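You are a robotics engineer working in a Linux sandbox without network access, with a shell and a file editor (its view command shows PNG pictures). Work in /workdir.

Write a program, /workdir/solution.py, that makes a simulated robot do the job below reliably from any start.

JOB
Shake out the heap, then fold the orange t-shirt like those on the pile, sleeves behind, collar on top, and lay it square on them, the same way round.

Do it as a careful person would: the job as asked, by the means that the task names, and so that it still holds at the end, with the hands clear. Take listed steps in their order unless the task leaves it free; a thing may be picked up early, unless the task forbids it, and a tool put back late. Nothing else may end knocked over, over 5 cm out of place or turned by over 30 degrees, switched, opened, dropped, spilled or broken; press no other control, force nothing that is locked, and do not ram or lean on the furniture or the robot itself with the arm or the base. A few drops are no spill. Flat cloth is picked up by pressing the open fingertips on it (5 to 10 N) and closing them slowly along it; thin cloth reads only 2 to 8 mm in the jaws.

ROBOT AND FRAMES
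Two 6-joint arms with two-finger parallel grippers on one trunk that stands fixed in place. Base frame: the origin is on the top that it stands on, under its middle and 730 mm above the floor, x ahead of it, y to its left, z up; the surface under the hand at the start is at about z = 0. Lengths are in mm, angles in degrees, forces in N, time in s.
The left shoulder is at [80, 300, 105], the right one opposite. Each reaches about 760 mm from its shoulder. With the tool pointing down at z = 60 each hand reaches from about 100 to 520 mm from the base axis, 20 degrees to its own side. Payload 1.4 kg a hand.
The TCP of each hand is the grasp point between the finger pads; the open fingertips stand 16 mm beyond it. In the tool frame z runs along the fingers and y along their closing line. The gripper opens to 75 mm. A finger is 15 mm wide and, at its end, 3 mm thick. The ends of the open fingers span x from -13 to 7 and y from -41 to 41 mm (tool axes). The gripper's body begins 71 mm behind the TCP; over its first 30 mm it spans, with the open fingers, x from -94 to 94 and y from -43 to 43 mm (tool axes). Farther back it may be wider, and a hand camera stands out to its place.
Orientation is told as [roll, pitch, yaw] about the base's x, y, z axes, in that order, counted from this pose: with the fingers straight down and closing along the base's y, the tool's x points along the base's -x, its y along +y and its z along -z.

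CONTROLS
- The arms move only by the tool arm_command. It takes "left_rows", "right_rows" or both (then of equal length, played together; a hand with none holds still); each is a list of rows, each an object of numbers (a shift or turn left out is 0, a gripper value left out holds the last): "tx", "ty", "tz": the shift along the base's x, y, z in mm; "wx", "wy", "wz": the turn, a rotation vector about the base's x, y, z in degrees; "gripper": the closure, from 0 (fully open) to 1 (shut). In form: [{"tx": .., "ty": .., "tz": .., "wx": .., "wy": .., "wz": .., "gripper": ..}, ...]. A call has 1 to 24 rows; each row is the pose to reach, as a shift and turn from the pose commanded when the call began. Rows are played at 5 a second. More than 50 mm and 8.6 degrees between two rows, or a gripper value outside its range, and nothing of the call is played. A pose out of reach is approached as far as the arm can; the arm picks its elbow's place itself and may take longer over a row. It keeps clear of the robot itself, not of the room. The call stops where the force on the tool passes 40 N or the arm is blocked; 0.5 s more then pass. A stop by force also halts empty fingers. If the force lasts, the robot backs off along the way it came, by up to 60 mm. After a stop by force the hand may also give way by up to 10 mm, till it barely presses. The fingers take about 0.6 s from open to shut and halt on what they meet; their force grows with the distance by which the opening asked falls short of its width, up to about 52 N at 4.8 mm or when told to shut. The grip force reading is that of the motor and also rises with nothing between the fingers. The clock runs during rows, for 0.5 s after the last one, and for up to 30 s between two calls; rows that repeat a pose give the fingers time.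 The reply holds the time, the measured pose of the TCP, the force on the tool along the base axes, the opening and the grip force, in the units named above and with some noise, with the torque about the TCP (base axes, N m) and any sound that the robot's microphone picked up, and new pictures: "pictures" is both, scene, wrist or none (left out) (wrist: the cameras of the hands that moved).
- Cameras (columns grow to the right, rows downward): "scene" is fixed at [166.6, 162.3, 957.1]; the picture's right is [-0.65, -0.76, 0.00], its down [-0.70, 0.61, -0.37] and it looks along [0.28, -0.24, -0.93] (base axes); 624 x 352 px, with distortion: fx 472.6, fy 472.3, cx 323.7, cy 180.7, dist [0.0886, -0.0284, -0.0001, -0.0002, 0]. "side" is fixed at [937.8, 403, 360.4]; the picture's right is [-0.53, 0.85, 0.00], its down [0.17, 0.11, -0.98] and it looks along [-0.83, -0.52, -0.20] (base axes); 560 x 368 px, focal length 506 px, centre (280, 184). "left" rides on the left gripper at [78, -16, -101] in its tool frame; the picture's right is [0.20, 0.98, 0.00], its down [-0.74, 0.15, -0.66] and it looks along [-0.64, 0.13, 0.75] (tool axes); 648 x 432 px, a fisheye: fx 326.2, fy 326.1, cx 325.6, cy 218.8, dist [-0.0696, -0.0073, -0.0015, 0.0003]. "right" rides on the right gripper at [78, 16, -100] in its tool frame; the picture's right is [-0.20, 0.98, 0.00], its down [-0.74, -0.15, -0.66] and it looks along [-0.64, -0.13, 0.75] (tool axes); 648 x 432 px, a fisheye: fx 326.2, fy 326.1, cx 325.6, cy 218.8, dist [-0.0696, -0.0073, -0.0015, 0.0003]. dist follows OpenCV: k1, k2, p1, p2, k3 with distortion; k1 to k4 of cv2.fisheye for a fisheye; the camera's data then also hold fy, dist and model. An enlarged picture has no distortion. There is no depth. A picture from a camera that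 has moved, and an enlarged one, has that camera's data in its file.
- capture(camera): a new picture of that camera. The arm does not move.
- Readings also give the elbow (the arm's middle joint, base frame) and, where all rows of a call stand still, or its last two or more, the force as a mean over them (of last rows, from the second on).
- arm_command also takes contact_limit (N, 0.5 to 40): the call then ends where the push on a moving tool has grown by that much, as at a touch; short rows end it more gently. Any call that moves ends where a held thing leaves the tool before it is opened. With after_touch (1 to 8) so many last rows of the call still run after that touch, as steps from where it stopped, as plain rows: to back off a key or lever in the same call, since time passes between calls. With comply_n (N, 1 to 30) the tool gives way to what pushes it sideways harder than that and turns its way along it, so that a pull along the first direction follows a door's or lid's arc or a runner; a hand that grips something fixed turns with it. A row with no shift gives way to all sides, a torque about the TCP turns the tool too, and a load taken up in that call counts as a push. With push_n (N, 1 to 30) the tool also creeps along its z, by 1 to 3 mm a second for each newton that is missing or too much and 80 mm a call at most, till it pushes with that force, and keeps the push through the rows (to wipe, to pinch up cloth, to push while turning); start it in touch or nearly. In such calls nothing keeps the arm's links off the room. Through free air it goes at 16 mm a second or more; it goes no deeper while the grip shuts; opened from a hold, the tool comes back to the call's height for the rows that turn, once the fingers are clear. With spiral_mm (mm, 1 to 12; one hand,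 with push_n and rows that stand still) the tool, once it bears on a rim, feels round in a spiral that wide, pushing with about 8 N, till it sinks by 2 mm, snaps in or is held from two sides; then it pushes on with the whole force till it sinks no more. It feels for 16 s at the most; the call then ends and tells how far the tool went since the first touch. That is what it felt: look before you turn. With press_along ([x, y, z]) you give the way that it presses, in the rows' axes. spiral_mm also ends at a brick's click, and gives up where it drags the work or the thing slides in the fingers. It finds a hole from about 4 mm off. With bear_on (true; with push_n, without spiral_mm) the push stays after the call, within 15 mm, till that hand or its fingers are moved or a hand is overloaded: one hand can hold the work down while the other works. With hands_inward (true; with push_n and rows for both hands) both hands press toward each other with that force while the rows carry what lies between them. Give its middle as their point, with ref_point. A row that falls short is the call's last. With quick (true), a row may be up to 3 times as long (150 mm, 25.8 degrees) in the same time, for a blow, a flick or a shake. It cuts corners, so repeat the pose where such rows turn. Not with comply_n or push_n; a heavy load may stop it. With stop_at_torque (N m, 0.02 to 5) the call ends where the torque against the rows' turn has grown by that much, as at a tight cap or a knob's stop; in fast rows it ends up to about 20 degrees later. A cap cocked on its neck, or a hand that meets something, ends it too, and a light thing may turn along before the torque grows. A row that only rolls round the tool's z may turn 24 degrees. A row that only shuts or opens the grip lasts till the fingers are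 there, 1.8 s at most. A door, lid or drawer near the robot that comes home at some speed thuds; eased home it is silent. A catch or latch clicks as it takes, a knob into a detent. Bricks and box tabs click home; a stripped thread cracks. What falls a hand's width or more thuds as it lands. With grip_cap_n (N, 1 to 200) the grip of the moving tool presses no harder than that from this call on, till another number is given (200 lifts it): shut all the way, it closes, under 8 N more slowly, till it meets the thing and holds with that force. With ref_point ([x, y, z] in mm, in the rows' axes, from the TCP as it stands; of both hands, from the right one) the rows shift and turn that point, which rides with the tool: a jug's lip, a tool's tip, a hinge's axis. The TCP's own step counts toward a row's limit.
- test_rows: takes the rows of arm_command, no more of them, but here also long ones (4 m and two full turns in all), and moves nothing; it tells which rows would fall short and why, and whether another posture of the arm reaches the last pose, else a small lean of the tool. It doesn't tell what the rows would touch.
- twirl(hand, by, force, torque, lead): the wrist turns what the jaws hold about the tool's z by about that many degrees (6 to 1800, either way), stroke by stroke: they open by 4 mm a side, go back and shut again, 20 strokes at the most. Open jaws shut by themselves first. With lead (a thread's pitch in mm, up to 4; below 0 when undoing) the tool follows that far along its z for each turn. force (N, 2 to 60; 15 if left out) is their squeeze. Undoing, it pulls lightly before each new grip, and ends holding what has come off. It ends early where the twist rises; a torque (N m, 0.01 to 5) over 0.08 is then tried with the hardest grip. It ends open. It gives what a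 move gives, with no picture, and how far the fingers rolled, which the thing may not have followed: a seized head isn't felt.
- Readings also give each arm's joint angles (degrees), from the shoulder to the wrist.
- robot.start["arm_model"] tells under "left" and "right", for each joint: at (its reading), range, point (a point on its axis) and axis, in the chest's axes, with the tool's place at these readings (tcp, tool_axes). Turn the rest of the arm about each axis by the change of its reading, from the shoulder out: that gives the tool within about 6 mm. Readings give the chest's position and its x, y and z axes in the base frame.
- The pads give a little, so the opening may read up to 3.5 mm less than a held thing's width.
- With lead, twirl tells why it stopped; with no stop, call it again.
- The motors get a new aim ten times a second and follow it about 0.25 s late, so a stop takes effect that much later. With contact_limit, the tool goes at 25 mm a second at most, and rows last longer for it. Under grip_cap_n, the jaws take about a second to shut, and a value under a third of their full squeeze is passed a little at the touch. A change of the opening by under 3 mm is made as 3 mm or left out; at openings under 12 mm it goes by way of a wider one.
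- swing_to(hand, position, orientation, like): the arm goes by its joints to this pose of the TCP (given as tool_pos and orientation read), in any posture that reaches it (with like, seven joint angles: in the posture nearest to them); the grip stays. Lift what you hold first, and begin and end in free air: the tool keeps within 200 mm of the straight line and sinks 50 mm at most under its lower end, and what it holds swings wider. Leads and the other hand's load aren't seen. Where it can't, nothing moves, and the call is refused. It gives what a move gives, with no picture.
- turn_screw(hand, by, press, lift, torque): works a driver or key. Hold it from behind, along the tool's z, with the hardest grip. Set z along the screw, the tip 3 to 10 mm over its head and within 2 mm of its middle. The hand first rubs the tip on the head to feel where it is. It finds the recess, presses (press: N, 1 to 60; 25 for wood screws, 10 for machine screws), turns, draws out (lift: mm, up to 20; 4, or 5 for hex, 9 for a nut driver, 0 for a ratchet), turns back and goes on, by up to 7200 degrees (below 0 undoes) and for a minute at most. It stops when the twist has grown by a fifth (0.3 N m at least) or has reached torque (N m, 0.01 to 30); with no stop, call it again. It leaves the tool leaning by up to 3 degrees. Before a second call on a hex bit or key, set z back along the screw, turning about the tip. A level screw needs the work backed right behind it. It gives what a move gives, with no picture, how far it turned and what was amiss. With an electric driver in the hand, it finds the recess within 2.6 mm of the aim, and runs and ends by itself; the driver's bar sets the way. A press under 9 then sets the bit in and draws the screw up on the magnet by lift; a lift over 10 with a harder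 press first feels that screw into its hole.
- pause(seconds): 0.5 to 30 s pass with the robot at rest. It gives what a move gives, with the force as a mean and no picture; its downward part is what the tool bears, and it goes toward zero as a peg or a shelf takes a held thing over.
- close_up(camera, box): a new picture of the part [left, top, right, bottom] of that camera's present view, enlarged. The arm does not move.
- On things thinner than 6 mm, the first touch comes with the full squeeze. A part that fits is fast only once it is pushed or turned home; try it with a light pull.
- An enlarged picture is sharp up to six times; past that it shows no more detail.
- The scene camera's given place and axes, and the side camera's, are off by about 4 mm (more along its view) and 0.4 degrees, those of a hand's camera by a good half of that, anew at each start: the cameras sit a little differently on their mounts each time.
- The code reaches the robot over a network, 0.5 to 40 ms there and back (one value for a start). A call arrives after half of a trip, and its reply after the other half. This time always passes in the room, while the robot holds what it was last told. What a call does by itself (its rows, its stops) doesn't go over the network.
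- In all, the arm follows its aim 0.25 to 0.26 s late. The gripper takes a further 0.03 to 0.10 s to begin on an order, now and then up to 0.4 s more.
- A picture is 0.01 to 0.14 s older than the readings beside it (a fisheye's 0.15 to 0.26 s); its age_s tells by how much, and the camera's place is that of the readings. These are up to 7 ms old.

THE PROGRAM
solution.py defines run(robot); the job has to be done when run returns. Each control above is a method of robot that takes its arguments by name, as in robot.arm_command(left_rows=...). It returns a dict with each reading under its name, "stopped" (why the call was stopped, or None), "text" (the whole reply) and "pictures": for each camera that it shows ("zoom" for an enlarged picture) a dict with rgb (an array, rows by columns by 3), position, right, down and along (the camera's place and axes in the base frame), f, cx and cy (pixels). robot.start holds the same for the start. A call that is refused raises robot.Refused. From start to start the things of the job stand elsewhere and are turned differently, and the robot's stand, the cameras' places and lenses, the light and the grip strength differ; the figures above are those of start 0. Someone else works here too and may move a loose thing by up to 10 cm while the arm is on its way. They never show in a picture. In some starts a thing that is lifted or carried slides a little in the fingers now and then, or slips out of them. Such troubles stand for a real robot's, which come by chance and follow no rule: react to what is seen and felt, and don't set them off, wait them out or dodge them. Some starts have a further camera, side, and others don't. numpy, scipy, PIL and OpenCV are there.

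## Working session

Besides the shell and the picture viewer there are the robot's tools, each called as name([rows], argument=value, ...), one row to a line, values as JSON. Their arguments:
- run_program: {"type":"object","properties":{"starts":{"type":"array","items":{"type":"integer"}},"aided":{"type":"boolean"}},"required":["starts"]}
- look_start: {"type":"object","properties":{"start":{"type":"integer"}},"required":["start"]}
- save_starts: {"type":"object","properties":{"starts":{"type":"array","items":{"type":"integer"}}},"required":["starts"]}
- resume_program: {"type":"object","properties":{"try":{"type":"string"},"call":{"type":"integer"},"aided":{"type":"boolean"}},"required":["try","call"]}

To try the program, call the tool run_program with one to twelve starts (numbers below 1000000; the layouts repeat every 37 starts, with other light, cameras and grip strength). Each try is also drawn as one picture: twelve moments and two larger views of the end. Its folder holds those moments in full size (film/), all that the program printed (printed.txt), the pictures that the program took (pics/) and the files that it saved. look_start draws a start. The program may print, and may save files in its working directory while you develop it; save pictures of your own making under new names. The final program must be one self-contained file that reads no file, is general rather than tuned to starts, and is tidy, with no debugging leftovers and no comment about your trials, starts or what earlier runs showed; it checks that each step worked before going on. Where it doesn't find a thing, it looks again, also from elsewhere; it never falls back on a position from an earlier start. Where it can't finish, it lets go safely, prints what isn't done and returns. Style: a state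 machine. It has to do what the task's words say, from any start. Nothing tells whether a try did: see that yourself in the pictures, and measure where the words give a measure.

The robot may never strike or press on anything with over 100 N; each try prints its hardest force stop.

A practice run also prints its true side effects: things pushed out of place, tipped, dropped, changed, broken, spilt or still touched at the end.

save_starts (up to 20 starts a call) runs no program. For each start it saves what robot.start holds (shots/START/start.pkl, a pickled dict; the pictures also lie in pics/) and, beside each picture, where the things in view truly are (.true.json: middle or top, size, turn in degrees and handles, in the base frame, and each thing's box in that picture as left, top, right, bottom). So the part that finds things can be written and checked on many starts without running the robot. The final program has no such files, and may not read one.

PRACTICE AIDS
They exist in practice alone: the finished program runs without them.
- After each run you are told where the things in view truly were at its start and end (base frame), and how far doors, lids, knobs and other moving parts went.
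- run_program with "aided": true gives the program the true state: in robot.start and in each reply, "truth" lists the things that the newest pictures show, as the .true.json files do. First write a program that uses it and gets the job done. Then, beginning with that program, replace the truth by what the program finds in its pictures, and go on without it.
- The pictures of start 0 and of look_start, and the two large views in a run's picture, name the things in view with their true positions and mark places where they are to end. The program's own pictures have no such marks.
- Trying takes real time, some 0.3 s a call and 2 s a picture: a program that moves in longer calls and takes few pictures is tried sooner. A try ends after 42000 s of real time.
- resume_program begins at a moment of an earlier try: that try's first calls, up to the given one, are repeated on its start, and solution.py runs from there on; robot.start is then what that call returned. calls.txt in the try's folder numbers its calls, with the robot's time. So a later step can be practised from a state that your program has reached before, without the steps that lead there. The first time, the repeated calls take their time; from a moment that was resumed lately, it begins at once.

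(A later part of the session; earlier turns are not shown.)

```bash
cd /workdir && wc -l dev/src/*.py && cat dev/src/a_kin.py dev/src/b_cam.py
```

```text
  198 dev/src/a_kin.py
  148 dev/src/b_cam.py
  132 dev/src/c_rig.py
  156 dev/src/d_look.py
  209 dev/src/e_hold.py
  147 dev/src/f_spread.py
  214 dev/src/g_shirt.py
   89 dev/src/h_fold.py
  235 dev/src/j_job.py
 1528 total
"""Shake out a heaped t-shirt, fold it like those on the pile and lay it on them."""
import copy
import itertools
import re
from contextlib import suppress
from dataclasses import dataclass, replace
from enum import Enum

import cv2
import numpy as np
from scipy import ndimage
from scipy.spatial.transform import Rotation

# Lengths are in mm and angles in degrees throughout.

# ---------------------------------------------------------------- geometry

UP = np.array([0.0, 0.0, 1.0])


def norm(v):
    return np.linalg.norm(v, axis=-1)


def unit(v):
    return v / (norm(v)[..., None] + 1e-9)


def heading(deg):
    return np.stack([np.cos(np.radians(deg)), np.sin(np.radians(deg))], -1)


def angle(v):
    return np.degrees(np.arctan2(v[..., 1], v[..., 0]))


def wrap(deg, period=360.0):
    return (deg + period / 2) % period - period / 2


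def left_of(v):
    return np.stack([-v[..., 1], v[..., 0]], -1)


def at_height(xy, z):
    xy = np.asarray(xy, float)[..., :2]
    return np.concatenate([xy, np.broadcast_to(np.asarray(z, float)[..., None], xy[..., :1].shape)], -1)


def turn(axis, deg):
    """Rotation matrices about the x (0), y (1) or z (2) axis."""
    a = np.radians(deg)
    i, j = (axis + 1) % 3, (axis + 2) % 3
    m = np.zeros(np.shape(a) + (3, 3))
    m[..., axis, axis] = 1.0
    m[..., i, i] = m[..., j, j] = np.cos(a)
    m[..., j, i], m[..., i, j] = np.sin(a), -np.sin(a)
    return m


@dataclass
class Frame:
    """A place and a bearing on the table. Its own coordinates count along the bearing and to the left of it."""
    origin: np.ndarray
    bearing: float

    def place(self, local):
        return self.origin + np.asarray(local, float) @ turn(2, self.bearing)[:2, :2].T

    def turned(self, deg):
        return Frame(self.origin, self.bearing + deg)

    def local(self, xy):
        return (np.asarray(xy)[..., :2] - self.origin) @ turn(2, self.bearing)[:2, :2]


# ---------------------------------------------------------------- arm model

HANDS = ("left", "right")
OTHER = {"left": "right", "right": "left"}
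FINGERS_DOWN = np.diag([-1.0, 1.0, -1.0])
UPPER_ARM, FOREARM, WRIST, ELBOW_SET = 264.0, 252.3, 74.0, 13.77
TOOL = np.array([44.0, 0.0, 166.3])
JOINT_LOW = np.array([-144.0, -60.0, 30.0, -84.0, 12.0, -114.0])
JOINT_HIGH = np.array([168.0, 108.0, 148.0, 85.0, 168.0, 114.0])
STIFFNESS = np.array([80.0, 80.0, 80.0, 35.0, 18.0, 18.0]) * 1000.0  # N mm for each radian
MID_RANGE = np.array([0.0, 25.0, 75.0, 80.0, 90.0, 0.0])
# The arm as balls (x, y, z, radius) on its foot, upper arm, forearm, wrist and gripper.
LINK_BALLS = [np.array(balls, float) for balls in (
    [[0, 74, -66, 36], [0, -74, -66, 36], [0, 0, -32, 52]],
    [[-12, 0, 0, 55], [-4, 0, 42, 46], [0, 0, 100, 38], [0, 0, 155, 40], [0, 0, 210, 40], [0, 0, 264, 48]],
    [[-58, 0, 0, 46], [-55, 0, 60, 46], [-35, 0, 125, 40], [-15, 0, 195, 46], [0, 0, 252, 46]],
    [[-5, 0, 74, 40], [-78, 0, 82, 27], [-78, 0, 45, 27]],
    [[-44, 0, -125, 36], [-44, 0, -75, 32], [-85, 41, -55, 14], [-85, -41, -55, 14], [0, 44, -53, 12],
     [0, -44, -53, 12], [42, -12, -119, 14], [87, -20, -107, 18], [-4, 24, 4, 14], [-4, -24, 4, 14]])]
BALL_RADII = np.vstack(LINK_BALLS)[:, 3]
UP_TO_ELBOW, FROM_ELBOW, LONG_LINKS, FROM_WRIST = slice(8), slice(8, None), slice(2, 14), slice(14, None)
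WRIST_AND_PALM = slice(13, -2)
MAST_BALLS = at_height(np.full((14, 2), [-12.0, 0.0]), np.arange(20.0, 580.0, 40.0))
MAST_RADII = np.where(MAST_BALLS[:, 2] < 130, 52.0, 32.0)


class Arm:
    """Kinematics of one arm. Joint values are always motor readings; poses are where the tool really is."""

    def __init__(self, hand, errors=None):
        self.side = 1.0 if hand == "left" else -1.0
        self.foot = self.base = np.array([60.0, 300.0 * self.side, 105.0])
        self.offsets, self.sags = np.zeros(6), False
        if errors is not None:
            # The joints' offsets turn the tool everywhere, but hardly shift it in the middle of its range.
            self.errors, middle = errors, self.pose(MID_RANGE)[0]
            self.offsets, shift, self.camera_shift, self.camera_turn = np.split(errors, [6, 9, 12])
            self.base, self.sags = self.foot + shift + middle - self.pose(MID_RANGE)[0], True

    def deviation(self, q):
        """What the joints stand off their readings: fixed offsets and the sag under the links' weight."""
        d = np.zeros(q.shape) + self.offsets
        if self.sags:
            levers = np.sin(np.radians(np.cumsum(q[..., 1:4], -1) - [0.0, ELBOW_SET, 0.0]))
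            d[..., 1:4] += levers @ np.array([[0.65, 0.0, 0.0], [0.39, 0.35, 0.0], [0.12, 0.11, 0.3]])
        return d

    def chain(self, q):
        """The place and the axes of the upper arm, the forearm, the wrist and the tool."""
        q = np.asarray(q, float)
        j1, j2, j3, j4, j5, j6 = np.moveaxis(q + self.deviation(q), -1, 0)
        yaw = turn(2, -self.side * j1)
        upper, fore, hand = (yaw @ turn(1, a) for a in (j2, j2 + j3 - ELBOW_SET, j2 + j3 + j4))
        shoulder = self.base + 20.0 * yaw[..., 0]
        elbow = shoulder + UPPER_ARM * upper[..., 2]
        wrist = elbow + FOREARM * fore[..., 2]
        axes = hand @ turn(0, -self.side * (j5 - 90.0)) @ turn(2, -self.side * j6)
        return (shoulder, upper), (elbow, fore), (wrist, hand), (wrist + WRIST * hand[..., 2] + axes @ TOOL, axes)

    def pose(self, q):
        return self.chain(q)[-1]

    def balls(self, q):
        links = (self.foot + np.zeros(np.shape(q)[:-1] + (3,)), np.eye(3)), *self.chain(q)
        return np.concatenate([place[..., None, :] + balls[:, :3] * [1.0, self.side, 1.0] @ np.swapaxes(axes, -1, -2)
                               for (place, axes), balls in zip(links, LINK_BALLS)], -2)

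    def joints(self, p, axes):
        """Readings that put the tool at this pose; NaN where it is out of reach."""
        d = p - axes @ TOOL - self.base
        out = at_height(heading(angle(d)), 0.0)
        x, z = axes[..., 0], axes[..., 2]
        pitch = np.arctan2((z * out).sum(-1), z[..., 2]) % (2 * np.pi)
        r = norm(d[..., :2]) - 20.0 - WRIST * np.sin(pitch)
        h = d[..., 2] - WRIST * np.cos(pitch)
        bend = np.arccos(np.clip((r * r + h * h - UPPER_ARM ** 2 - FOREARM ** 2) / (2 * UPPER_ARM * FOREARM), -1, 1))
        j2 = np.arctan2(r, h) - np.arctan2(FOREARM * np.sin(bend), UPPER_ARM + FOREARM * np.cos(bend))
        j3 = bend + np.radians(ELBOW_SET)
        j5 = np.pi / 2 + self.side * np.arcsin(np.clip(np.cross(out, z)[..., 2], -1, 1))
        unrolled = out * np.cos(pitch)[..., None] - UP * np.sin(pitch)[..., None]
        j6 = -self.side * np.arctan2((np.cross(unrolled, x) * z).sum(-1), (unrolled * x).sum(-1))
        real = np.degrees(np.stack([-self.side * np.radians(angle(d)), j2, j3, pitch - j2 - j3, j5, j6], -1))
        q = real - self.deviation(real - self.offsets)
        return np.where(((q > JOINT_LOW) & (q < JOINT_HIGH)).all(-1, keepdims=True), q, np.nan)

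    def pressing(self, q, newtons):
        """The aim with which the soft joints, held up at q, press the tool down with this force."""
        levers = (self.pose(q + np.degrees(1e-3) * np.eye(6))[0] - self.pose(q)[0])[:, 2] / 1e-3
        return q - np.degrees(newtons * levers / STIFFNESS)

    def bearing(self, p):
        return angle(np.asarray(p)[..., :2] - self.base[:2])


def own_gap(balls):
    """Least distance of a hand from its own foot and upper arm, and of the arm from the robot's mast."""
    own = ball_gap(balls[..., FROM_WRIST, :], BALL_RADII[FROM_WRIST], balls[..., UP_TO_ELBOW, :], BALL_RADII[UP_TO_ELBOW])
    mast = norm(balls[..., :2] - [-6.0, 0.0]) - BALL_RADII - np.where(balls[..., 2] < 100, 52.0, 30.0)
    return np.minimum(own, mast.min(-1))


def ball_gap(a, a_radii, b, b_radii):
    squares = (a * a).sum(-1)[..., None] + (b * b).sum(-1)[..., None, :] - 2.0 * a @ np.swapaxes(b, -1, -2)
    return (np.sqrt(np.abs(squares)) - (a_radii[:, None] + b_radii)).min((-1, -2))


def arms_gap(a, b):
    return ball_gap(a, BALL_RADII, b, BALL_RADII)


NOMINAL = {hand: Arm(hand) for hand in HANDS}


def read_pose(reply, hand):
    axes = Rotation.from_euler("xyz", reply[hand + "_orientation"], degrees=True).as_matrix() @ FINGERS_DOWN
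    return np.array(reply[hand + "_tool_pos"], float), axes


def read_joints(reply, hand):
    return np.delete(np.array(reply[hand + "_joint angles"], float), 2)


# ---------------------------------------------------------------- hand cameras

class Camera:
    """The fisheye on one hand: its lens, its seat on the tool and the part of the picture that the hand leaves free."""

    def __init__(self, reply, hand):
        picture = reply["pictures"][hand]
        p, axes = read_pose(reply, hand)
        self.seat = axes.T @ (np.asarray(picture["position"]) - p)
        self.axes = Rotation.from_matrix(axes.T @ np.stack([picture[k] for k in ("right", "down", "along")], 1))
        self.focal = np.array([picture["f"], picture["fy"]])
        self.centre = np.array([picture["cx"], picture["cy"]]) - 0.5
        self.lens = np.r_[np.asarray(picture["dist"])[::-1], 1.0]

    def place(self, arm, q):
        p, axes = arm.pose(q)
        seated = Rotation.from_rotvec(arm.camera_turn, degrees=True) * self.axes
        return p + axes @ (self.seat + arm.camera_shift), axes @ seated.as_matrix()

    def pixels(self, local):
        across = np.hypot(local[..., 0], local[..., 1]) + 1e-6
        theta = np.minimum(np.arctan2(across, local[..., 2]), 1.4)
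        scale = theta * np.polyval(self.lens.astype(local.dtype), theta * theta) / across
        return local[..., :2] * scale[..., None] * self.focal.astype(local.dtype) + self.centre.astype(local.dtype)

    def rays(self, pixels):
        flat = (pixels - self.centre) / self.focal
        theta = bent = norm(flat)
        for _ in range(8):
            theta = bent / np.polyval(self.lens, theta * theta)
        return at_height(unit(flat) * np.sin(theta)[..., None], np.cos(theta))

    def margin(self, pixels):
        """How many pixels inside the picture and clear of the shut fingers these lie."""
        u, v = np.abs(pixels[..., 0] - self.centre[0]), pixels[..., 1]
        return np.minimum.reduce([v - 2, 318 - np.hypot(u, v - self.centre[1]), 0.62 * (150 + 1.25 * u - v), 320 - v])


@dataclass
class View:
    """One picture of a hand camera and the joints of both arms when it was taken."""
    hand: str
    rgb: np.ndarray
    joints: dict


def hidden(origin, points, balls, radii):
    """Whether one of the balls is in the way from origin (..., 3) to each of the points (n, 3)."""
    sights, centres = unit(points - origin[..., None, :]), balls - origin[..., None, :]
    grazing = np.sqrt(np.maximum(norm(centres) ** 2 - radii ** 2, 0.0))
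    return (sights @ np.swapaxes(centres, -1, -2) > grazing[..., None, :]).any(-1)


def sighting(rig, hand, joints, points):
    """For a hand's camera: its place, the pixels of these points, and how many pixels clear each one is."""
    camera, arm = rig.cameras[hand], rig.arms[hand]
    origin, axes = camera.place(arm, joints[hand])
    pixels = camera.pixels(((points - origin[..., None, :]) @ axes).astype(np.float32))
    others = np.vstack([rig.arms[OTHER[hand]].balls(joints[OTHER[hand]])[2:], MAST_BALLS])
    blocked = hidden(origin, points, arm.balls(joints[hand])[..., LONG_LINKS, :], BALL_RADII[LONG_LINKS] + 4)
    blocked |= hidden(origin, points, others, np.r_[np.maximum(BALL_RADII[2:] + 4, 28), MAST_RADII])
    return origin, pixels, np.where(blocked, -1.0, camera.margin(pixels))


class Grid:
    """A patch of a level plane as a picture whose columns run along x and whose rows run along y."""

    def __init__(self, points, border, step):
        points = np.reshape(points, (-1, 2))
        self.low, self.step = points.min(0) - border, step
        ticks = [np.arange(low, high + step / 2, step) for low, high in zip(self.low, points.max(0) + border)]
        self.points = np.stack(np.meshgrid(*ticks), -1)
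        self.shape = self.points.shape[:2]

    def cells(self, xy):
        return (np.asarray(xy)[..., :2] - self.low) / self.step

    def sample(self, image, xy):
        cells = np.clip(np.rint(np.nan_to_num(self.cells(xy))), 0, np.array(self.shape[::-1]) - 1).astype(int)
        return image[cells[..., 1], cells[..., 0]]

    def fill(self, polygon):
        corners = np.rint(8 * self.cells(polygon)).astype(np.int32)
        return cv2.fillPoly(np.zeros(self.shape, np.uint8), [corners], 1, shift=3) > 0

    def outline(self, mask):
        """The border of the largest blob, or None."""
        borders = cv2.findContours(mask.astype(np.uint8), cv2.RETR_EXTERNAL, cv2.CHAIN_APPROX_NONE)[0]
        return max(borders, key=cv2.contourArea)[:, 0] * self.step + self.low if borders else None

    def picture(self, rig, view, z):
        """A view laid on this patch at height z, and its pixels to the mm (zero where it shows nothing)."""
        points = at_height(self.points.reshape(-1, 2), z)
        origin, pixels, margin = sighting(rig, view.hand, view.joints, points)
        detail = rig.cameras[view.hand].focal[0] * (origin[2] - z) / norm(points - origin) ** 2
        rgb = cv2.remap(view.rgb, pixels.reshape(*self.shape, 2), None, cv2.INTER_LINEAR)
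        return rgb.astype(np.float32), np.where(margin > 0, detail, 0.0).reshape(self.shape)


# ---------------------------------------------------------------- self-calibration

# Expected size of: six joint offsets, the shift of the arm's foot, the camera's shift and its turn.
ERROR_SIZES = np.array([0.5, 0.4, 0.5, 2.5, 2.0, 3.0, 1.2, 1.2, 1.2, 1.6, 1.6, 1.6, 0.25, 0.25, 0.25])
# The marks are the ends of the dark plates on which the arms stand, each with the way it points along y.
MARKS = [(np.array([60.0, foot + 75.0 * way]), way) for foot in (300.0, -300.0) for way in (1, -1)]
PLATE_Z = 2.0


def find_marks(rig, view, reach):
    """The marks that show within reach of where they are expected, each with the pixel that shows it."""
    for mark, way in MARKS:
        grid, core = Grid(mark, 48.0 + reach, 1.0), Grid(mark, np.array([48.0, 40.0]), 1.0)
        if sighting(rig, view.hand, view.joints, at_height([mark], PLATE_Z))[2][0] < 5:
            continue
        across, along = np.moveaxis(core.points - mark, -1, 0)
        pattern = cv2.GaussianBlur(((np.abs(across) > 36) | (way * along > 25)).astype(np.float32), (0, 0), 1.5)
        rgb, detail = grid.picture(rig, view, PLATE_Z)
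        used = (way * along > -15).astype(np.float32)
        scores = np.nan_to_num(cv2.matchTemplate(rgb[..., 1], pattern, cv2.TM_CCOEFF_NORMED, mask=used), posinf=0.0)
        _, score, _, corner = cv2.minMaxLoc(scores)
        seen = grid.low + corner + mark - core.low
        if score > 0.8 and grid.sample(detail, seen) > 0.15:
            yield at_height(mark, PLATE_Z), sighting(rig, view.hand, view.joints, at_height([seen], PLATE_Z))[1][0]


def calibrate(rig, hand, views):
    """Fit an arm's errors to where its camera sees the marks; gives the number of sightings that agree."""
    camera, x, agreeing = rig.cameras[hand], np.zeros(len(ERROR_SIZES)), 0
    for reach, tolerances in ((60.0, (30, 15, 8, 5, 3, 3)), (20.0, (3, 2, 2)), (12.0, (2, 2))):
        found = [(v.joints[hand], *pair) for v in views if v.hand == hand for pair in find_marks(rig, v, reach)]
        if not found:
            return 0
        joints, marks, pixels = map(np.array, zip(*found))

        def misses(scaled):
            origins, axes = camera.place(Arm(hand, scaled * ERROR_SIZES), joints)
            return (camera.pixels(np.einsum("ni,nij->nj", marks - origins, axes)) - pixels).ravel()

        for tolerance in tolerances:
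            miss = misses(x)
            slopes = np.stack([(misses(x + 1e-3 * step) - miss) / 1e-3 for step in np.eye(len(x))], 1)
            weighted = slopes.T * np.repeat(1.5 / (1.0 + (norm(miss.reshape(-1, 2)) / tolerance) ** 2), 2)
            x -= np.linalg.solve(weighted @ slopes + np.eye(len(x)), weighted @ miss + x)
        rig.arms[hand] = Arm(hand, x * ERROR_SIZES)
        agreeing = int((norm(misses(x).reshape(-1, 2)) < 2.5).sum())
    return agreeing
```

```bash
cd /workdir && cat dev/src/c_rig.py
```

```text
# ---------------------------------------------------------------- motion

class Setback(Exception):
    """A step did not go as planned, so that the things have to be looked at anew."""


PARK = np.array([-60.0, -20.0, 75.0, 80.0, 90.0, 0.0])
JAWS, HELD_WIDTH = 75.0, 0.9
ROW_NAMES = ("tx", "ty", "tz", "wx", "wy", "wz", "gripper")
# Paces, as the longest step between two rows.
CREEP, GENTLE, CARRYING, STEADY, BRISK, FLICK = 14.0, 26.0, 33.0, 46.0, 90.0, 140.0


def between(keys, stations):
    """Values at fractional row numbers of a table."""
    keys = np.asarray(keys, float)
    flat = keys.reshape(len(keys), -1)
    columns = [np.interp(stations, np.arange(len(keys)), column) for column in flat.T]
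    return np.stack(columns, -1).reshape(np.shape(stations) + keys.shape[1:])


def dense(keys, count):
    """A table with `count` rows on each of its legs."""
    return between(keys, np.arange(count * (len(keys) - 1) + 1) / count)


class Rig:
    """Both arms. Moves are queued as rows of postures and jaw openings, and played by flush."""

    def __init__(self, robot):
        self.robot, self.reply = robot, robot.start
        self.cameras = {hand: Camera(robot.start, hand) for hand in HANDS}
        self.arms = {hand: Arm(hand, np.zeros(len(ERROR_SIZES))) for hand in HANDS}
        self.random = np.random.default_rng(0)
        self.opening = dict.fromkeys(HANDS, JAWS)
        self.queue, self.aim, self.commanded = [], {}, {}
        self.take_stock()

    def take_stock(self):
        self.queue = []
        self.aim = self.joints()
        self.commanded = {hand: read_pose(self.reply, hand) for hand in HANDS}

    def joints(self):
        return {hand: read_joints(self.reply, hand) for hand in HANDS}

    def lag(self, hand):
        """How far the tool is held back from its aim."""
        return np.subtract(*self.arms[hand].pose([self.aim[hand], read_joints(self.reply, hand)])[0])

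    def width(self, hand):
        return self.reply[hand + "_width"]

    def stay(self, rows=1, openings=None):
        self.opening = {**self.opening, **(openings or {})}
        self.queue += [(self.aim, self.opening)] * rows

    def lead(self, paths, pace, openings=None):
        """Queue rows that take each of these hands through its postures, all in step."""
        keys = {hand: np.vstack([self.aim[hand], path]) for hand, path in paths.items()}
        legs = max(map(len, keys.values())) - 1
        stations = np.linspace(0, legs, 24 * legs + 1)
        effort = np.full(24 * legs, 1e-6)
        for hand, postures in keys.items():
            p, axes = NOMINAL[hand].pose(between(postures, stations))
            turns = Rotation.from_matrix(axes[1:] @ axes[:-1].transpose(0, 2, 1)).magnitude()
            effort = np.maximum.reduce([effort, norm(np.diff(p, axis=0)), 6.0 * np.degrees(turns)])
        spent = np.r_[0.0, np.cumsum(effort)]
        for station in np.interp(np.linspace(0, spent[-1], int(np.ceil(spent[-1] / pace)) + 1)[1:], spent, stations):
            self.aim = {**self.aim, **{hand: between(postures, station) for hand, postures in keys.items()}}
            self.stay(1, openings)

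    def rows(self, hand, steps):
        """These steps as a table of shifts, turns and closures from the pose commanded last."""
        origin, origin_axes = self.commanded[hand]
        p, axes = NOMINAL[hand].pose([aim[hand] for aim, _ in steps])
        turns = Rotation.from_matrix(axes @ origin_axes.T).as_rotvec(degrees=True)
        return np.c_[p - origin, turns, [1.0 - opening[hand] / JAWS for _, opening in steps]]

    def flush(self):
        while self.queue:
            tables = {hand: self.rows(hand, self.queue[:24]) for hand in HANDS}
            # A call stays short of a half turn, where the rotation vector jumps.
            count = min(np.cumprod(norm(table[:, 3:6]) < 160.0).sum() for table in tables.values())
            rows = {h + "_rows": [dict(zip(ROW_NAMES, row)) for row in tables[h][:count].tolist()] for h in HANDS}
            try:
                self.reply = self.robot.arm_command(**rows, quick=True)
            except self.robot.Refused as refusal:
                self.queue, self.aim = [], self.joints()
                raise Setback(f"a move was refused: {refusal}") from refusal
            stop = self.reply["stopped"] or ""
            slip = re.search(r"row (\d+) \((left|right) hand\): the held thing left", stop)
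            if slip and self.width(slip[2]) >= HELD_WIDTH:
                # Cloth that buckles between the jaws ends a call as if it had slipped out.
                self.commanded = {hand: read_pose(self.reply, hand) for hand in HANDS}
                self.queue = self.queue[max(int(slip[1]) - 1, 1):]
            elif stop or "out of reach" in self.reply["text"]:
                self.take_stock()
                raise Setback(f"a move ended early: {stop or 'out of reach'}")
            else:
                self.commanded = {hand: NOMINAL[hand].pose(self.queue[count - 1][0][hand]) for hand in HANDS}
                self.queue = self.queue[count:]

    def gaps(self, pairs):
        """For pairs of postures: each arm's height over the table and gap to the robot, and the gap between them."""
        balls = [self.arms[hand].balls(pairs[:, i]) for i, hand in enumerate(HANDS)]
        heights = [(b[:, FROM_ELBOW, 2] - BALL_RADII[FROM_ELBOW]).min(-1) for b in balls]
        return np.stack(heights + [own_gap(b) for h, b in zip(HANDS, balls)] + [arms_gap(*balls)], -1)

    def travel(self, goals, openings=None):
        """Queue a way through free air to these postures."""
        ends = np.array([[self.aim[hand] for hand in HANDS], [goals.get(hand, self.aim[hand]) for hand in HANDS]])
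        needed = np.minimum([100.0, 100.0, 15.0, 15.0, 30.0], self.gaps(ends).min(0) - 3.0)
        # Detours lead through blends of the two ends and the parked posture, with the first joint blended apart.
        blends = self.random.dirichlet([0.3] * 3, (1500, 2, 2, 2))[..., [0, 1, 1, 1, 1, 1], :]
        detours = (blends * np.stack([*ends, [PARK, PARK]], -1)).sum(-1)
        ways = [ends] + [np.array([ends[0], *detour[:1 + i % 2], ends[1]]) for i, detour in enumerate(detours)]
        for way in sorted(ways, key=lambda w: np.abs(np.diff(w, axis=0)).max((1, 2)).sum() + 10 * len(w)):
            if (self.gaps(between(way, np.linspace(0, len(way) - 1, 20 * len(way)))) > needed).all():
                for pair in way[1:]:
                    self.lead(dict(zip(HANDS, pair)), BRISK, openings)
                return
        raise Setback("the arms find no free way")

    def photograph(self, hand, q):
        """A view from this posture, with the other arm parked."""
        self.travel({hand: q, OTHER[hand]: PARK}, dict.fromkeys(HANDS, 0.0))
        self.stay(2)
        self.flush()
        return View(hand, self.robot.capture(camera=hand)["pictures"][hand]["rgb"], self.joints())
```

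```bash
cd /workdir && cat dev/src/d_look.py dev/src/e_hold.py
```

```text
# ---------------------------------------------------------------- looking

# Postures from which a hand's camera sees the marks and, between them, everything within the arm's reach.
SURVEY = np.array([
    [8, 23, 35, 67, 77, -109], [38, -10, 111, 76, 145, -95], [38, -36, 130, 76, 143, -77],
    [1, -29, 126, 70, 138, -91], [-67, -19, 118, 71, 130, -63], [-106, -26, 107, 77, 132, -107],
    [-111, -41, 99, 76, 100, 109], [-47, -30, 97, 80, 21, 108], [-25, -41, 131, 71, 23, 80],
    [-4, -17, 94, 63, 81, 106], [26, 13, 105, -2, 24, 107], [44, 4, 102, -14, 24, 104],
    [58, 13, 76, 80, 84, 93], [42, -4, 107, 78, 34, 73], [39, -17, 110, 78, 57, 28],
    [46, 23, 53, 77, 76, -49], [51, 16, 71, 60, 60, -62]], float)


def redness(tint):
    return tint[..., 0] - tint[..., 1]


def blueness(tint):
    return tint[..., 2] - tint[..., 1]


def is_table(tint):
    return (np.abs(redness(tint)) < 0.11) & (np.abs(blueness(tint)) < 0.13) & (tint[..., 1] > -0.9)


def is_orange(tint):
    return (redness(tint) > 0.46) & (blueness(tint) < -0.1)


def is_blue(tint):
    return blueness(tint) - redness(tint) > 0.3


def disc(radius):
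    return cv2.getStructuringElement(cv2.MORPH_ELLIPSE, (2 * radius + 1,) * 2)


def opened(mask, radius):
    return cv2.morphologyEx(mask.astype(np.uint8), cv2.MORPH_OPEN, disc(radius)) > 0


def closed(mask, radius):
    return cv2.morphologyEx(mask.astype(np.uint8), cv2.MORPH_CLOSE, disc(radius)) > 0


def depth_in(mask, step):
    """Distance from a mask's border, positive inside."""
    inner, outer = (cv2.distanceTransform(m.astype(np.uint8), cv2.DIST_L2, 5) for m in (mask, ~mask))
    return np.where(mask, inner - 0.5, 0.5 - outer) * step


class Mosaic:
    """Several views laid on one level patch. Colours are tints: logarithms relative to the table's colour."""

    def __init__(self, eyes, views, grid, z):
        self.grid = grid
        pictures, self.details = map(np.array, zip(*(grid.picture(eyes.rig, view, z) for view in views)))
        self.tints = np.log(pictures + 4.0) - np.array([eyes.table_colour[v.hand] for v in views])[:, None, None]
        self.seen = self.details.max(0) > 0.1
        weights = self.details ** 6 + 1e-20
        self.tint = (self.tints * weights[..., None]).sum(0) / weights.sum(0)[..., None]

    def share(self, test):
        return (test(self.tints) * self.details ** 2).sum(0) / ((self.details ** 2).sum(0) + 1e-9) * self.seen

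    def mask(self, test):
        """Where all good views agree on the colour; this leaves out what a raised thing only hides."""
        return (test(self.tints) | (self.details < 0.55 * self.details.max(0))).all(0) & self.seen


class Eyes:
    """Chooses where to look from, and takes the views."""

    def __init__(self, rig):
        self.rig, self.table_colour = rig, {}
        self.postures = rig.random.uniform([-130, -45, 35, -50, 18, -110], [160, 70, 150, 83, 162, 110], (45000, 6))
        arm = rig.arms["left"]
        balls, (origins, axes) = arm.balls(self.postures), rig.cameras["left"].place(arm, self.postures)
        high = ((balls[:, FROM_ELBOW, 2] - BALL_RADII[FROM_ELBOW]).min(1) > 175) & (origins[:, 2] > 330) & (axes[:, 2, 2] < -0.3)
        beside_mast = (np.hypot(np.maximum(balls[..., 0], 0.0), balls[..., 1]) - BALL_RADII).min(1)
        clear = (own_gap(balls) > 50) & (beside_mast > 100)
        self.postures = self.postures[high & clear & (balls[..., 1].min(1) > -100)]

    def survey(self, hand, jitter=0.0):
        postures = np.clip(SURVEY + self.rig.random.uniform(-jitter, jitter, SURVEY.shape), JOINT_LOW, JOINT_HIGH)
        return [self.rig.photograph(hand, q) for q in postures]

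    def learn_colours(self, views):
        grid = Grid([[0.0, -180.0], [260.0, 180.0]], 0.0, 6.0)
        for hand in HANDS:
            pictures = [grid.picture(self.rig, view, 0.0) for view in views if view.hand == hand]
            colours = np.log(np.concatenate([rgb[detail > 0] for rgb, detail in pictures]) + 4.0)
            self.table_colour[hand] = np.median(colours - colours[:, 1:2], 0) + np.median(colours[:, 1])

    def prospects(self, points):
        """For each hand and posture and each point: the size of a pixel there, and the slope of the line of sight."""
        sizes, slopes = [], []
        for hand in HANDS:
            origins, _, margins = sighting(self.rig, hand, {hand: self.postures, OTHER[hand]: PARK}, points)
            away = points - origins[:, None]
            size = norm(away) ** 2 / -away[..., 2] / self.rig.cameras[hand].focal[0]
            sizes.append(np.where(margins > 8, size, 30.0))
            slopes.append(away[..., :2] / -away[..., 2:])
        return np.concatenate(sizes), np.concatenate(slopes)

    def photograph(self, prospect):
        hand, posture = divmod(int(prospect), len(self.postures))
        return self.rig.photograph(HANDS[hand], self.postures[posture])

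    def look(self, points, count, z=0.0):
        """Views that show edges of any direction at these points sharply, and not from behind."""
        sizes, slopes = self.prospects(at_height(points, z))
        behind = np.maximum(slopes @ heading(np.arange(0.0, 360.0, 90.0)).T, 0.0)
        blurs, chosen = (2.0 * sizes[..., None] + 8.0 * behind).reshape(len(sizes), -1), [0] * count
        for i in list(range(count)) * 2:
            others = blurs[chosen[:i] + chosen[i + 1:]].min(0, initial=60.0)
            chosen[i] = np.minimum(blurs, others).sum(1).argmin()
        return [self.photograph(prospect) for prospect in sorted(set(chosen))]

    def look_down(self, edge, outward, z):
        """A view from straight over an edge, in which what stands out shows alike at every height."""
        sizes, slopes = self.prospects(at_height(np.vstack([edge + shift * outward for shift in (-50.0, 50.0)]), z))
        return self.photograph((sizes.mean(1) + 8.0 * np.abs(slopes.mean(1) @ outward + 0.05)).argmin())


# ---------------------------------------------------------------- the table

PILE_TOP = 50.0


class Table:
    """Where the table is free for the shirt, and how high a hand has to stay elsewhere."""

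    def __init__(self):
        self.grid = Grid([[-620.0, -980.0], [900.0, 980.0]], 0.0, 6.0)
        self.bare = np.zeros(self.grid.shape, bool)
        self.room = self.inland = self.heights = None

    def chart(self, eyes, views):
        mosaic = Mosaic(eyes, views, self.grid, 0.0)
        bare = mosaic.share(lambda tint: is_table(tint) | is_orange(tint)) > 0.3
        if self.inland is None:
            border = self.grid.outline(opened(mosaic.share(is_table) > 0.5, 3))
            if border is None:
                raise Setback("the table is not in sight")
            self.inland = depth_in(self.grid.fill(cv2.convexHull(border.astype(np.float32))[:, 0]), self.grid.step)
            self.bare = bare
        self.bare = np.where(mosaic.details.max(0) > 0.42, bare, self.bare) & (self.inland > 0)
        plates = (np.abs(np.abs(self.grid.points - [60.0, 0.0]) - [0.0, 300.0]) < [40.0, 104.0]).all(-1)
        free = opened(closed(self.bare | plates, 2), 2)
        self.room = depth_in(free & ~plates, self.grid.step)
        by_pile = depth_in(opened(mosaic.share(is_blue) > 0.6, 3), self.grid.step) > -75.0
        heights = np.select([self.inland < -80, free | (self.inland < 10), by_pile], [150.0, 0.0, PILE_TOP - 4.0], 66.0)
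        self.heights = cv2.dilate(heights, disc(5))
        return mosaic


# ---------------------------------------------------------------- planning how a hand is held

FINGERTIP = np.array([-3.0, 0.0, 16.0])
HOVER = 115.0
ARMS_APART = 16.0
# The attitudes to choose from: a twist, a lean that keeps both fingertips level, and a roll that does not.
ATTITUDE_TICKS = np.arange(-180.0, 180.0, 15.0), np.arange(-100.0, 101.0, 10.0), np.arange(-90.0, 91.0, 15.0)
TWIST, LEAN, ROLL = (ticks.ravel() for ticks in np.meshgrid(*ATTITUDE_TICKS, indexing="ij"))
ATTITUDES = turn(2, TWIST) @ Rotation.from_rotvec(np.c_[ROLL, LEAN, 0 * ROLL], degrees=True).as_matrix() @ FINGERS_DOWN
CHANGE_COSTS = [(wrap(ticks[:, None] - ticks) / scale) ** 2 for ticks, scale in zip(ATTITUDE_TICKS, (15.0, 36.0, 36.0))]


@dataclass
class Stroke:
    """What one hand does: it pinches at the first point of a way, and lets go at the last."""
    way: np.ndarray             # places of the fingertips
    across: np.ndarray          # heading of the line in which the fingers should close, for all points or for each
    leeway: float = 90.0        # by how much that heading may be off at the pinch
    slant: np.ndarray = 0.0     # how far the fingers point along that heading instead of down
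    opening: float = 45.0
    wipe: np.ndarray = 0.0      # shift of the opened fingers before they rise
    pinches: bool = True        # if not, the way begins where the hand is
    lets_go: bool = True

    def stations(self):
        """The way with two places of approach and three of retreat, and the wanted turn of the hand at each."""
        first, last = self.way[0], self.way[-1] + self.wipe
        approach = [at_height(first, max(HOVER, first[2] + 80.0)), first + 36.0 * UP] if self.pinches else [first] * 2
        retreat = [last + 30.0 * UP, at_height(last, max(HOVER, last[2] + 60.0))] if self.lets_go else [last] * 2
        across, slant = (np.pad(np.broadcast_to(v, len(self.way)), (2, 3), "edge") for v in (self.across, self.slant))
        return np.vstack([approach, self.way, last, retreat]), turn(2, across) @ turn(1, -slant)


class Route:
    """All postures in which a hand can pass the stations of a stroke, and the cheapest chain of them."""

    def __init__(self, hands, hand, stroke):
        self.stroke, self.arm = stroke, hands.rig.arms[hand]
        tips, turns = stroke.stations()
        axes = turns[:, None] @ ATTITUDES
        self.choices = self.arm.joints(tips[:, None] - axes @ FINGERTIP, axes)
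        self.reached = ~np.isnan(self.choices[..., 0])
        self.choice_balls = self.arm.balls(self.choices[self.reached]).astype(np.float32)
        self.stiffness = 60.0 / np.clip(norm(np.diff(tips, axis=0)), 15.0, 90.0)
        deviation, tilt = np.abs(wrap(TWIST - 90.0, 180.0)), np.hypot(LEAN, ROLL)
        wishes = np.tile((tilt / 120.0) ** 2, (len(tips), 1))
        wishes[-4] += stroke.lets_go * ((tilt / 25.0) ** 2 + (deviation / 50.0) ** 2)
        if stroke.pinches:
            uneven = np.abs(axes[2, :, 2, 1]) > abs(turns[2, 2, 0]) + 0.02
            allowed = ~uneven & (np.abs(ROLL) < 20.0) & (tilt < 55.0) & (deviation <= stroke.leeway)
            wishes[2] = np.where(allowed, (deviation / 30.0) ** 2 + (LEAN / 25.0) ** 2 + (ROLL / 10.0) ** 2, np.inf)
        else:
            wishes[2] = 200.0 * ((axes[2] - self.arm.pose(hands.rig.aim[hand])[1]) ** 2).sum((1, 2))
        leeway = hands.leeway(self.arm, self.choice_balls)
        self.costs = np.where(self.reached, wishes, np.inf)
        self.costs[self.reached] += np.where(leeway > 0.0, np.maximum(18.0 - leeway, 0.0) / 25.0, np.inf)
        self.choose(self.costs)

    def choose(self, costs):
        totals = costs.reshape(-1, *map(len, ATTITUDE_TICKS)).copy()
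        for i, stiffness in enumerate(self.stiffness):
            onward = totals[i]
            for changes in CHANGE_COSTS:
                onward = (onward[..., None] + stiffness * changes[:, None, None]).min(0)
            totals[i + 1] += onward
        chain, self.cost = [totals[-1].argmin()], totals[-1].min()
        for total, stiffness in zip(totals[-2::-1], self.stiffness[::-1]):
            changes = sum(np.ix_(*(c[i] for c, i in zip(CHANGE_COSTS, np.unravel_index(chain[0], total.shape)))))
            chain.insert(0, (total + stiffness * changes).argmin())
        self.postures = self.choices[np.arange(len(chain)), chain]
        self.balls = self.arm.balls(self.postures)

    def avoid(self, other_balls, softness):
        """Choose anew, keeping away from the other arm as it stands at each station."""
        parts = np.split(self.choice_balls, np.cumsum(self.reached.sum(1))[:-1])
        gaps = np.concatenate([arms_gap(part, other) for part, other in zip(parts, other_balls)])
        costs = self.costs.copy()
        costs[self.reached] += (np.maximum(2.0 * ARMS_APART - gaps, 0.0) / softness) ** 2
        self.choose(costs)

    def is_sound(self):
        """Whether the hand also stays on its way, and clear of the robot, between the stations."""
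        postures = dense(self.postures, 2)
        places = self.arm.pose(postures)[0]
        return norm(places - dense(places[::2], 2)).max() < 35.0 and own_gap(self.arm.balls(postures)).min() > 15.0


def cost_of(plan):
    return sum(route.cost for route in plan.values())


# ---------------------------------------------------------------- pinching and carrying

PRESS_N = 7.0


class Hands:
    """Plans and makes strokes, with one hand or with both in step. A plan gives the route for each hand."""

    def __init__(self, rig, table):
        self.rig, self.table = rig, table
        self.misses = 0     # setbacks in a row; they make the next try differ

    def leeway(self, arm, balls):
        """How much more room an arm has than it needs from itself, the mast and what is on the table."""
        hand = balls[..., WRIST_AND_PALM, :]
        over = hand[..., 2] - BALL_RADII[WRIST_AND_PALM] - self.table.grid.sample(self.table.heights, hand)
        return np.minimum(over.min(-1) - 5.0, own_gap(balls) - 20.0)

    def plan(self, strokes):
        """A plan for these strokes with which the arms stay apart; None if there is none."""
        if any(np.isnan(stroke.way).any() for stroke in strokes.values()):
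            return None
        if any(len(s.way) > 1 and s.pinches for s in strokes.values()):
            pinches = {h: replace(s, way=s.way[:1], across=np.ravel(s.across)[0], slant=np.ravel(s.slant)[0],
                                  wipe=0.0, lets_go=False) for h, s in strokes.items()}
            if not self.plan(pinches):
                return None
        routes = {hand: Route(self, hand, stroke) for hand, stroke in strokes.items()}
        if np.isinf(cost_of(routes)):
            return None
        plans = (self.keep_apart({hand: copy.copy(routes[hand]) for hand in order}) for order in itertools.permutations(routes))
        return min(filter(None, plans), key=cost_of, default=None)

    def keep_apart(self, plan):
        """Let the arms give way to each other in turn, ever more firmly; gives the plan if that succeeds."""
        parked = np.tile(PARK, (max(len(route.postures) for route in plan.values()), 1))

        def balls(hand, steps):
            return self.rig.arms[hand].balls(dense(plan[hand].postures if hand in plan else parked, steps))

        for softness, hand in itertools.product((40.0, 20.0, 10.0, 4.0), plan):
            if arms_gap(balls("left", 2), balls("right", 2)).min() < ARMS_APART + 4.0:
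                plan[hand].avoid(balls(OTHER[hand], 1), softness)
        apart = arms_gap(balls("left", 2), balls("right", 2)).min() > ARMS_APART
        return plan if apart and all(route.is_sound() for route in plan.values()) else None

    def plan_either(self, *strokes):
        """The best plan for one hand to make the first of these strokes that can be made."""
        for stroke in strokes:
            plans = list(filter(None, (self.plan({hand: stroke}) for hand in HANDS)))
            if plans:
                return min(plans, key=cost_of)
        return None

    def tip(self, hand):
        p, axes = self.rig.arms[hand].pose(self.rig.aim[hand])
        return p + axes @ FINGERTIP

    def plan_onward(self, ways, across=0.0, **manner):
        """A plan to go on along these ways from where the hands are."""
        return self.plan({hand: Stroke(np.vstack([self.tip(hand), way]), across, pinches=False, **manner)
                          for hand, way in ways.items()})

    def pinch(self, plan):
        """Press the open fingertips on the cloth and close them."""
        self.rig.travel({**dict.fromkeys(HANDS, PARK), **{h: r.postures[0] for h, r in plan.items()}},
                        {h: r.stroke.opening for h, r in plan.items()})
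        self.rig.stay()
        self.advance(plan, slice(1, 2), STEADY)
        self.advance(plan, slice(2, 3), CREEP)
        for i, share in enumerate((1.0, 1.0, 0.84, 0.68, 0.52, 0.36, 0.2, 0.0)):
            newtons = PRESS_N + 3.0 * min(self.misses, 1) + i % 2
            self.rig.lead({h: [r.arm.pressing(r.postures[2], newtons)] for h, r in plan.items()}, CREEP,
                          {h: share * r.stroke.opening for h, r in plan.items()})
        self.rig.flush()
        self.advance(plan, slice(2, 3), STEADY)
        self.check_hold(plan)

    def advance(self, plan, part, pace):
        self.rig.lead({hand: route.postures[part] for hand, route in plan.items()}, pace)

    def check_hold(self, plan):
        self.rig.flush()
        if any(self.rig.width(hand) < HELD_WIDTH for hand in plan):
            raise Setback("a hand is empty")

    def let_go(self, plan):
        self.rig.stay(2, {hand: self.rig.width(hand) + 24.0 for hand in plan})
        self.advance(plan, slice(-3, -1), GENTLE)
        self.advance(plan, slice(-1, None), STEADY)
        self.rig.flush()

    def carry(self, plan, pace):
        self.advance(plan, slice(3, -3), pace)
        self.check_hold(plan)
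        self.let_go(plan)

    def make(self, plan, pace):
        self.pinch(plan)
        self.carry(plan, pace)

    def shift_to(self, heights):
        """Queue a move of these hands straight up or down to these heights, if they can go there."""
        ways = {hand: np.linspace(self.tip(hand), at_height(self.tip(hand), z), 6)[1:] for hand, z in heights.items()}
        if plan := ways and self.plan_onward(ways, lets_go=False):
            self.advance(plan, slice(3, -3), STEADY)

    def set_down(self):
        """From any state: lower what a hand still holds, open, and rise."""
        places = {hand: self.tip(hand) for hand in HANDS}
        floors = {hand: self.table.grid.sample(self.table.heights, places[hand]) + 20.0 for hand in HANDS}
        holding = [hand for hand in HANDS if self.rig.opening[hand] == 0 and self.rig.width(hand) >= HELD_WIDTH]
        self.shift_to({hand: min(places[hand][2], floors[hand] if holding else np.inf) for hand in HANDS})
        self.rig.stay(3, dict.fromkeys(HANDS, 40.0))
        self.shift_to({hand: max(self.tip(hand)[2], HOVER + 20.0) for hand in HANDS})
        self.rig.flush()
```

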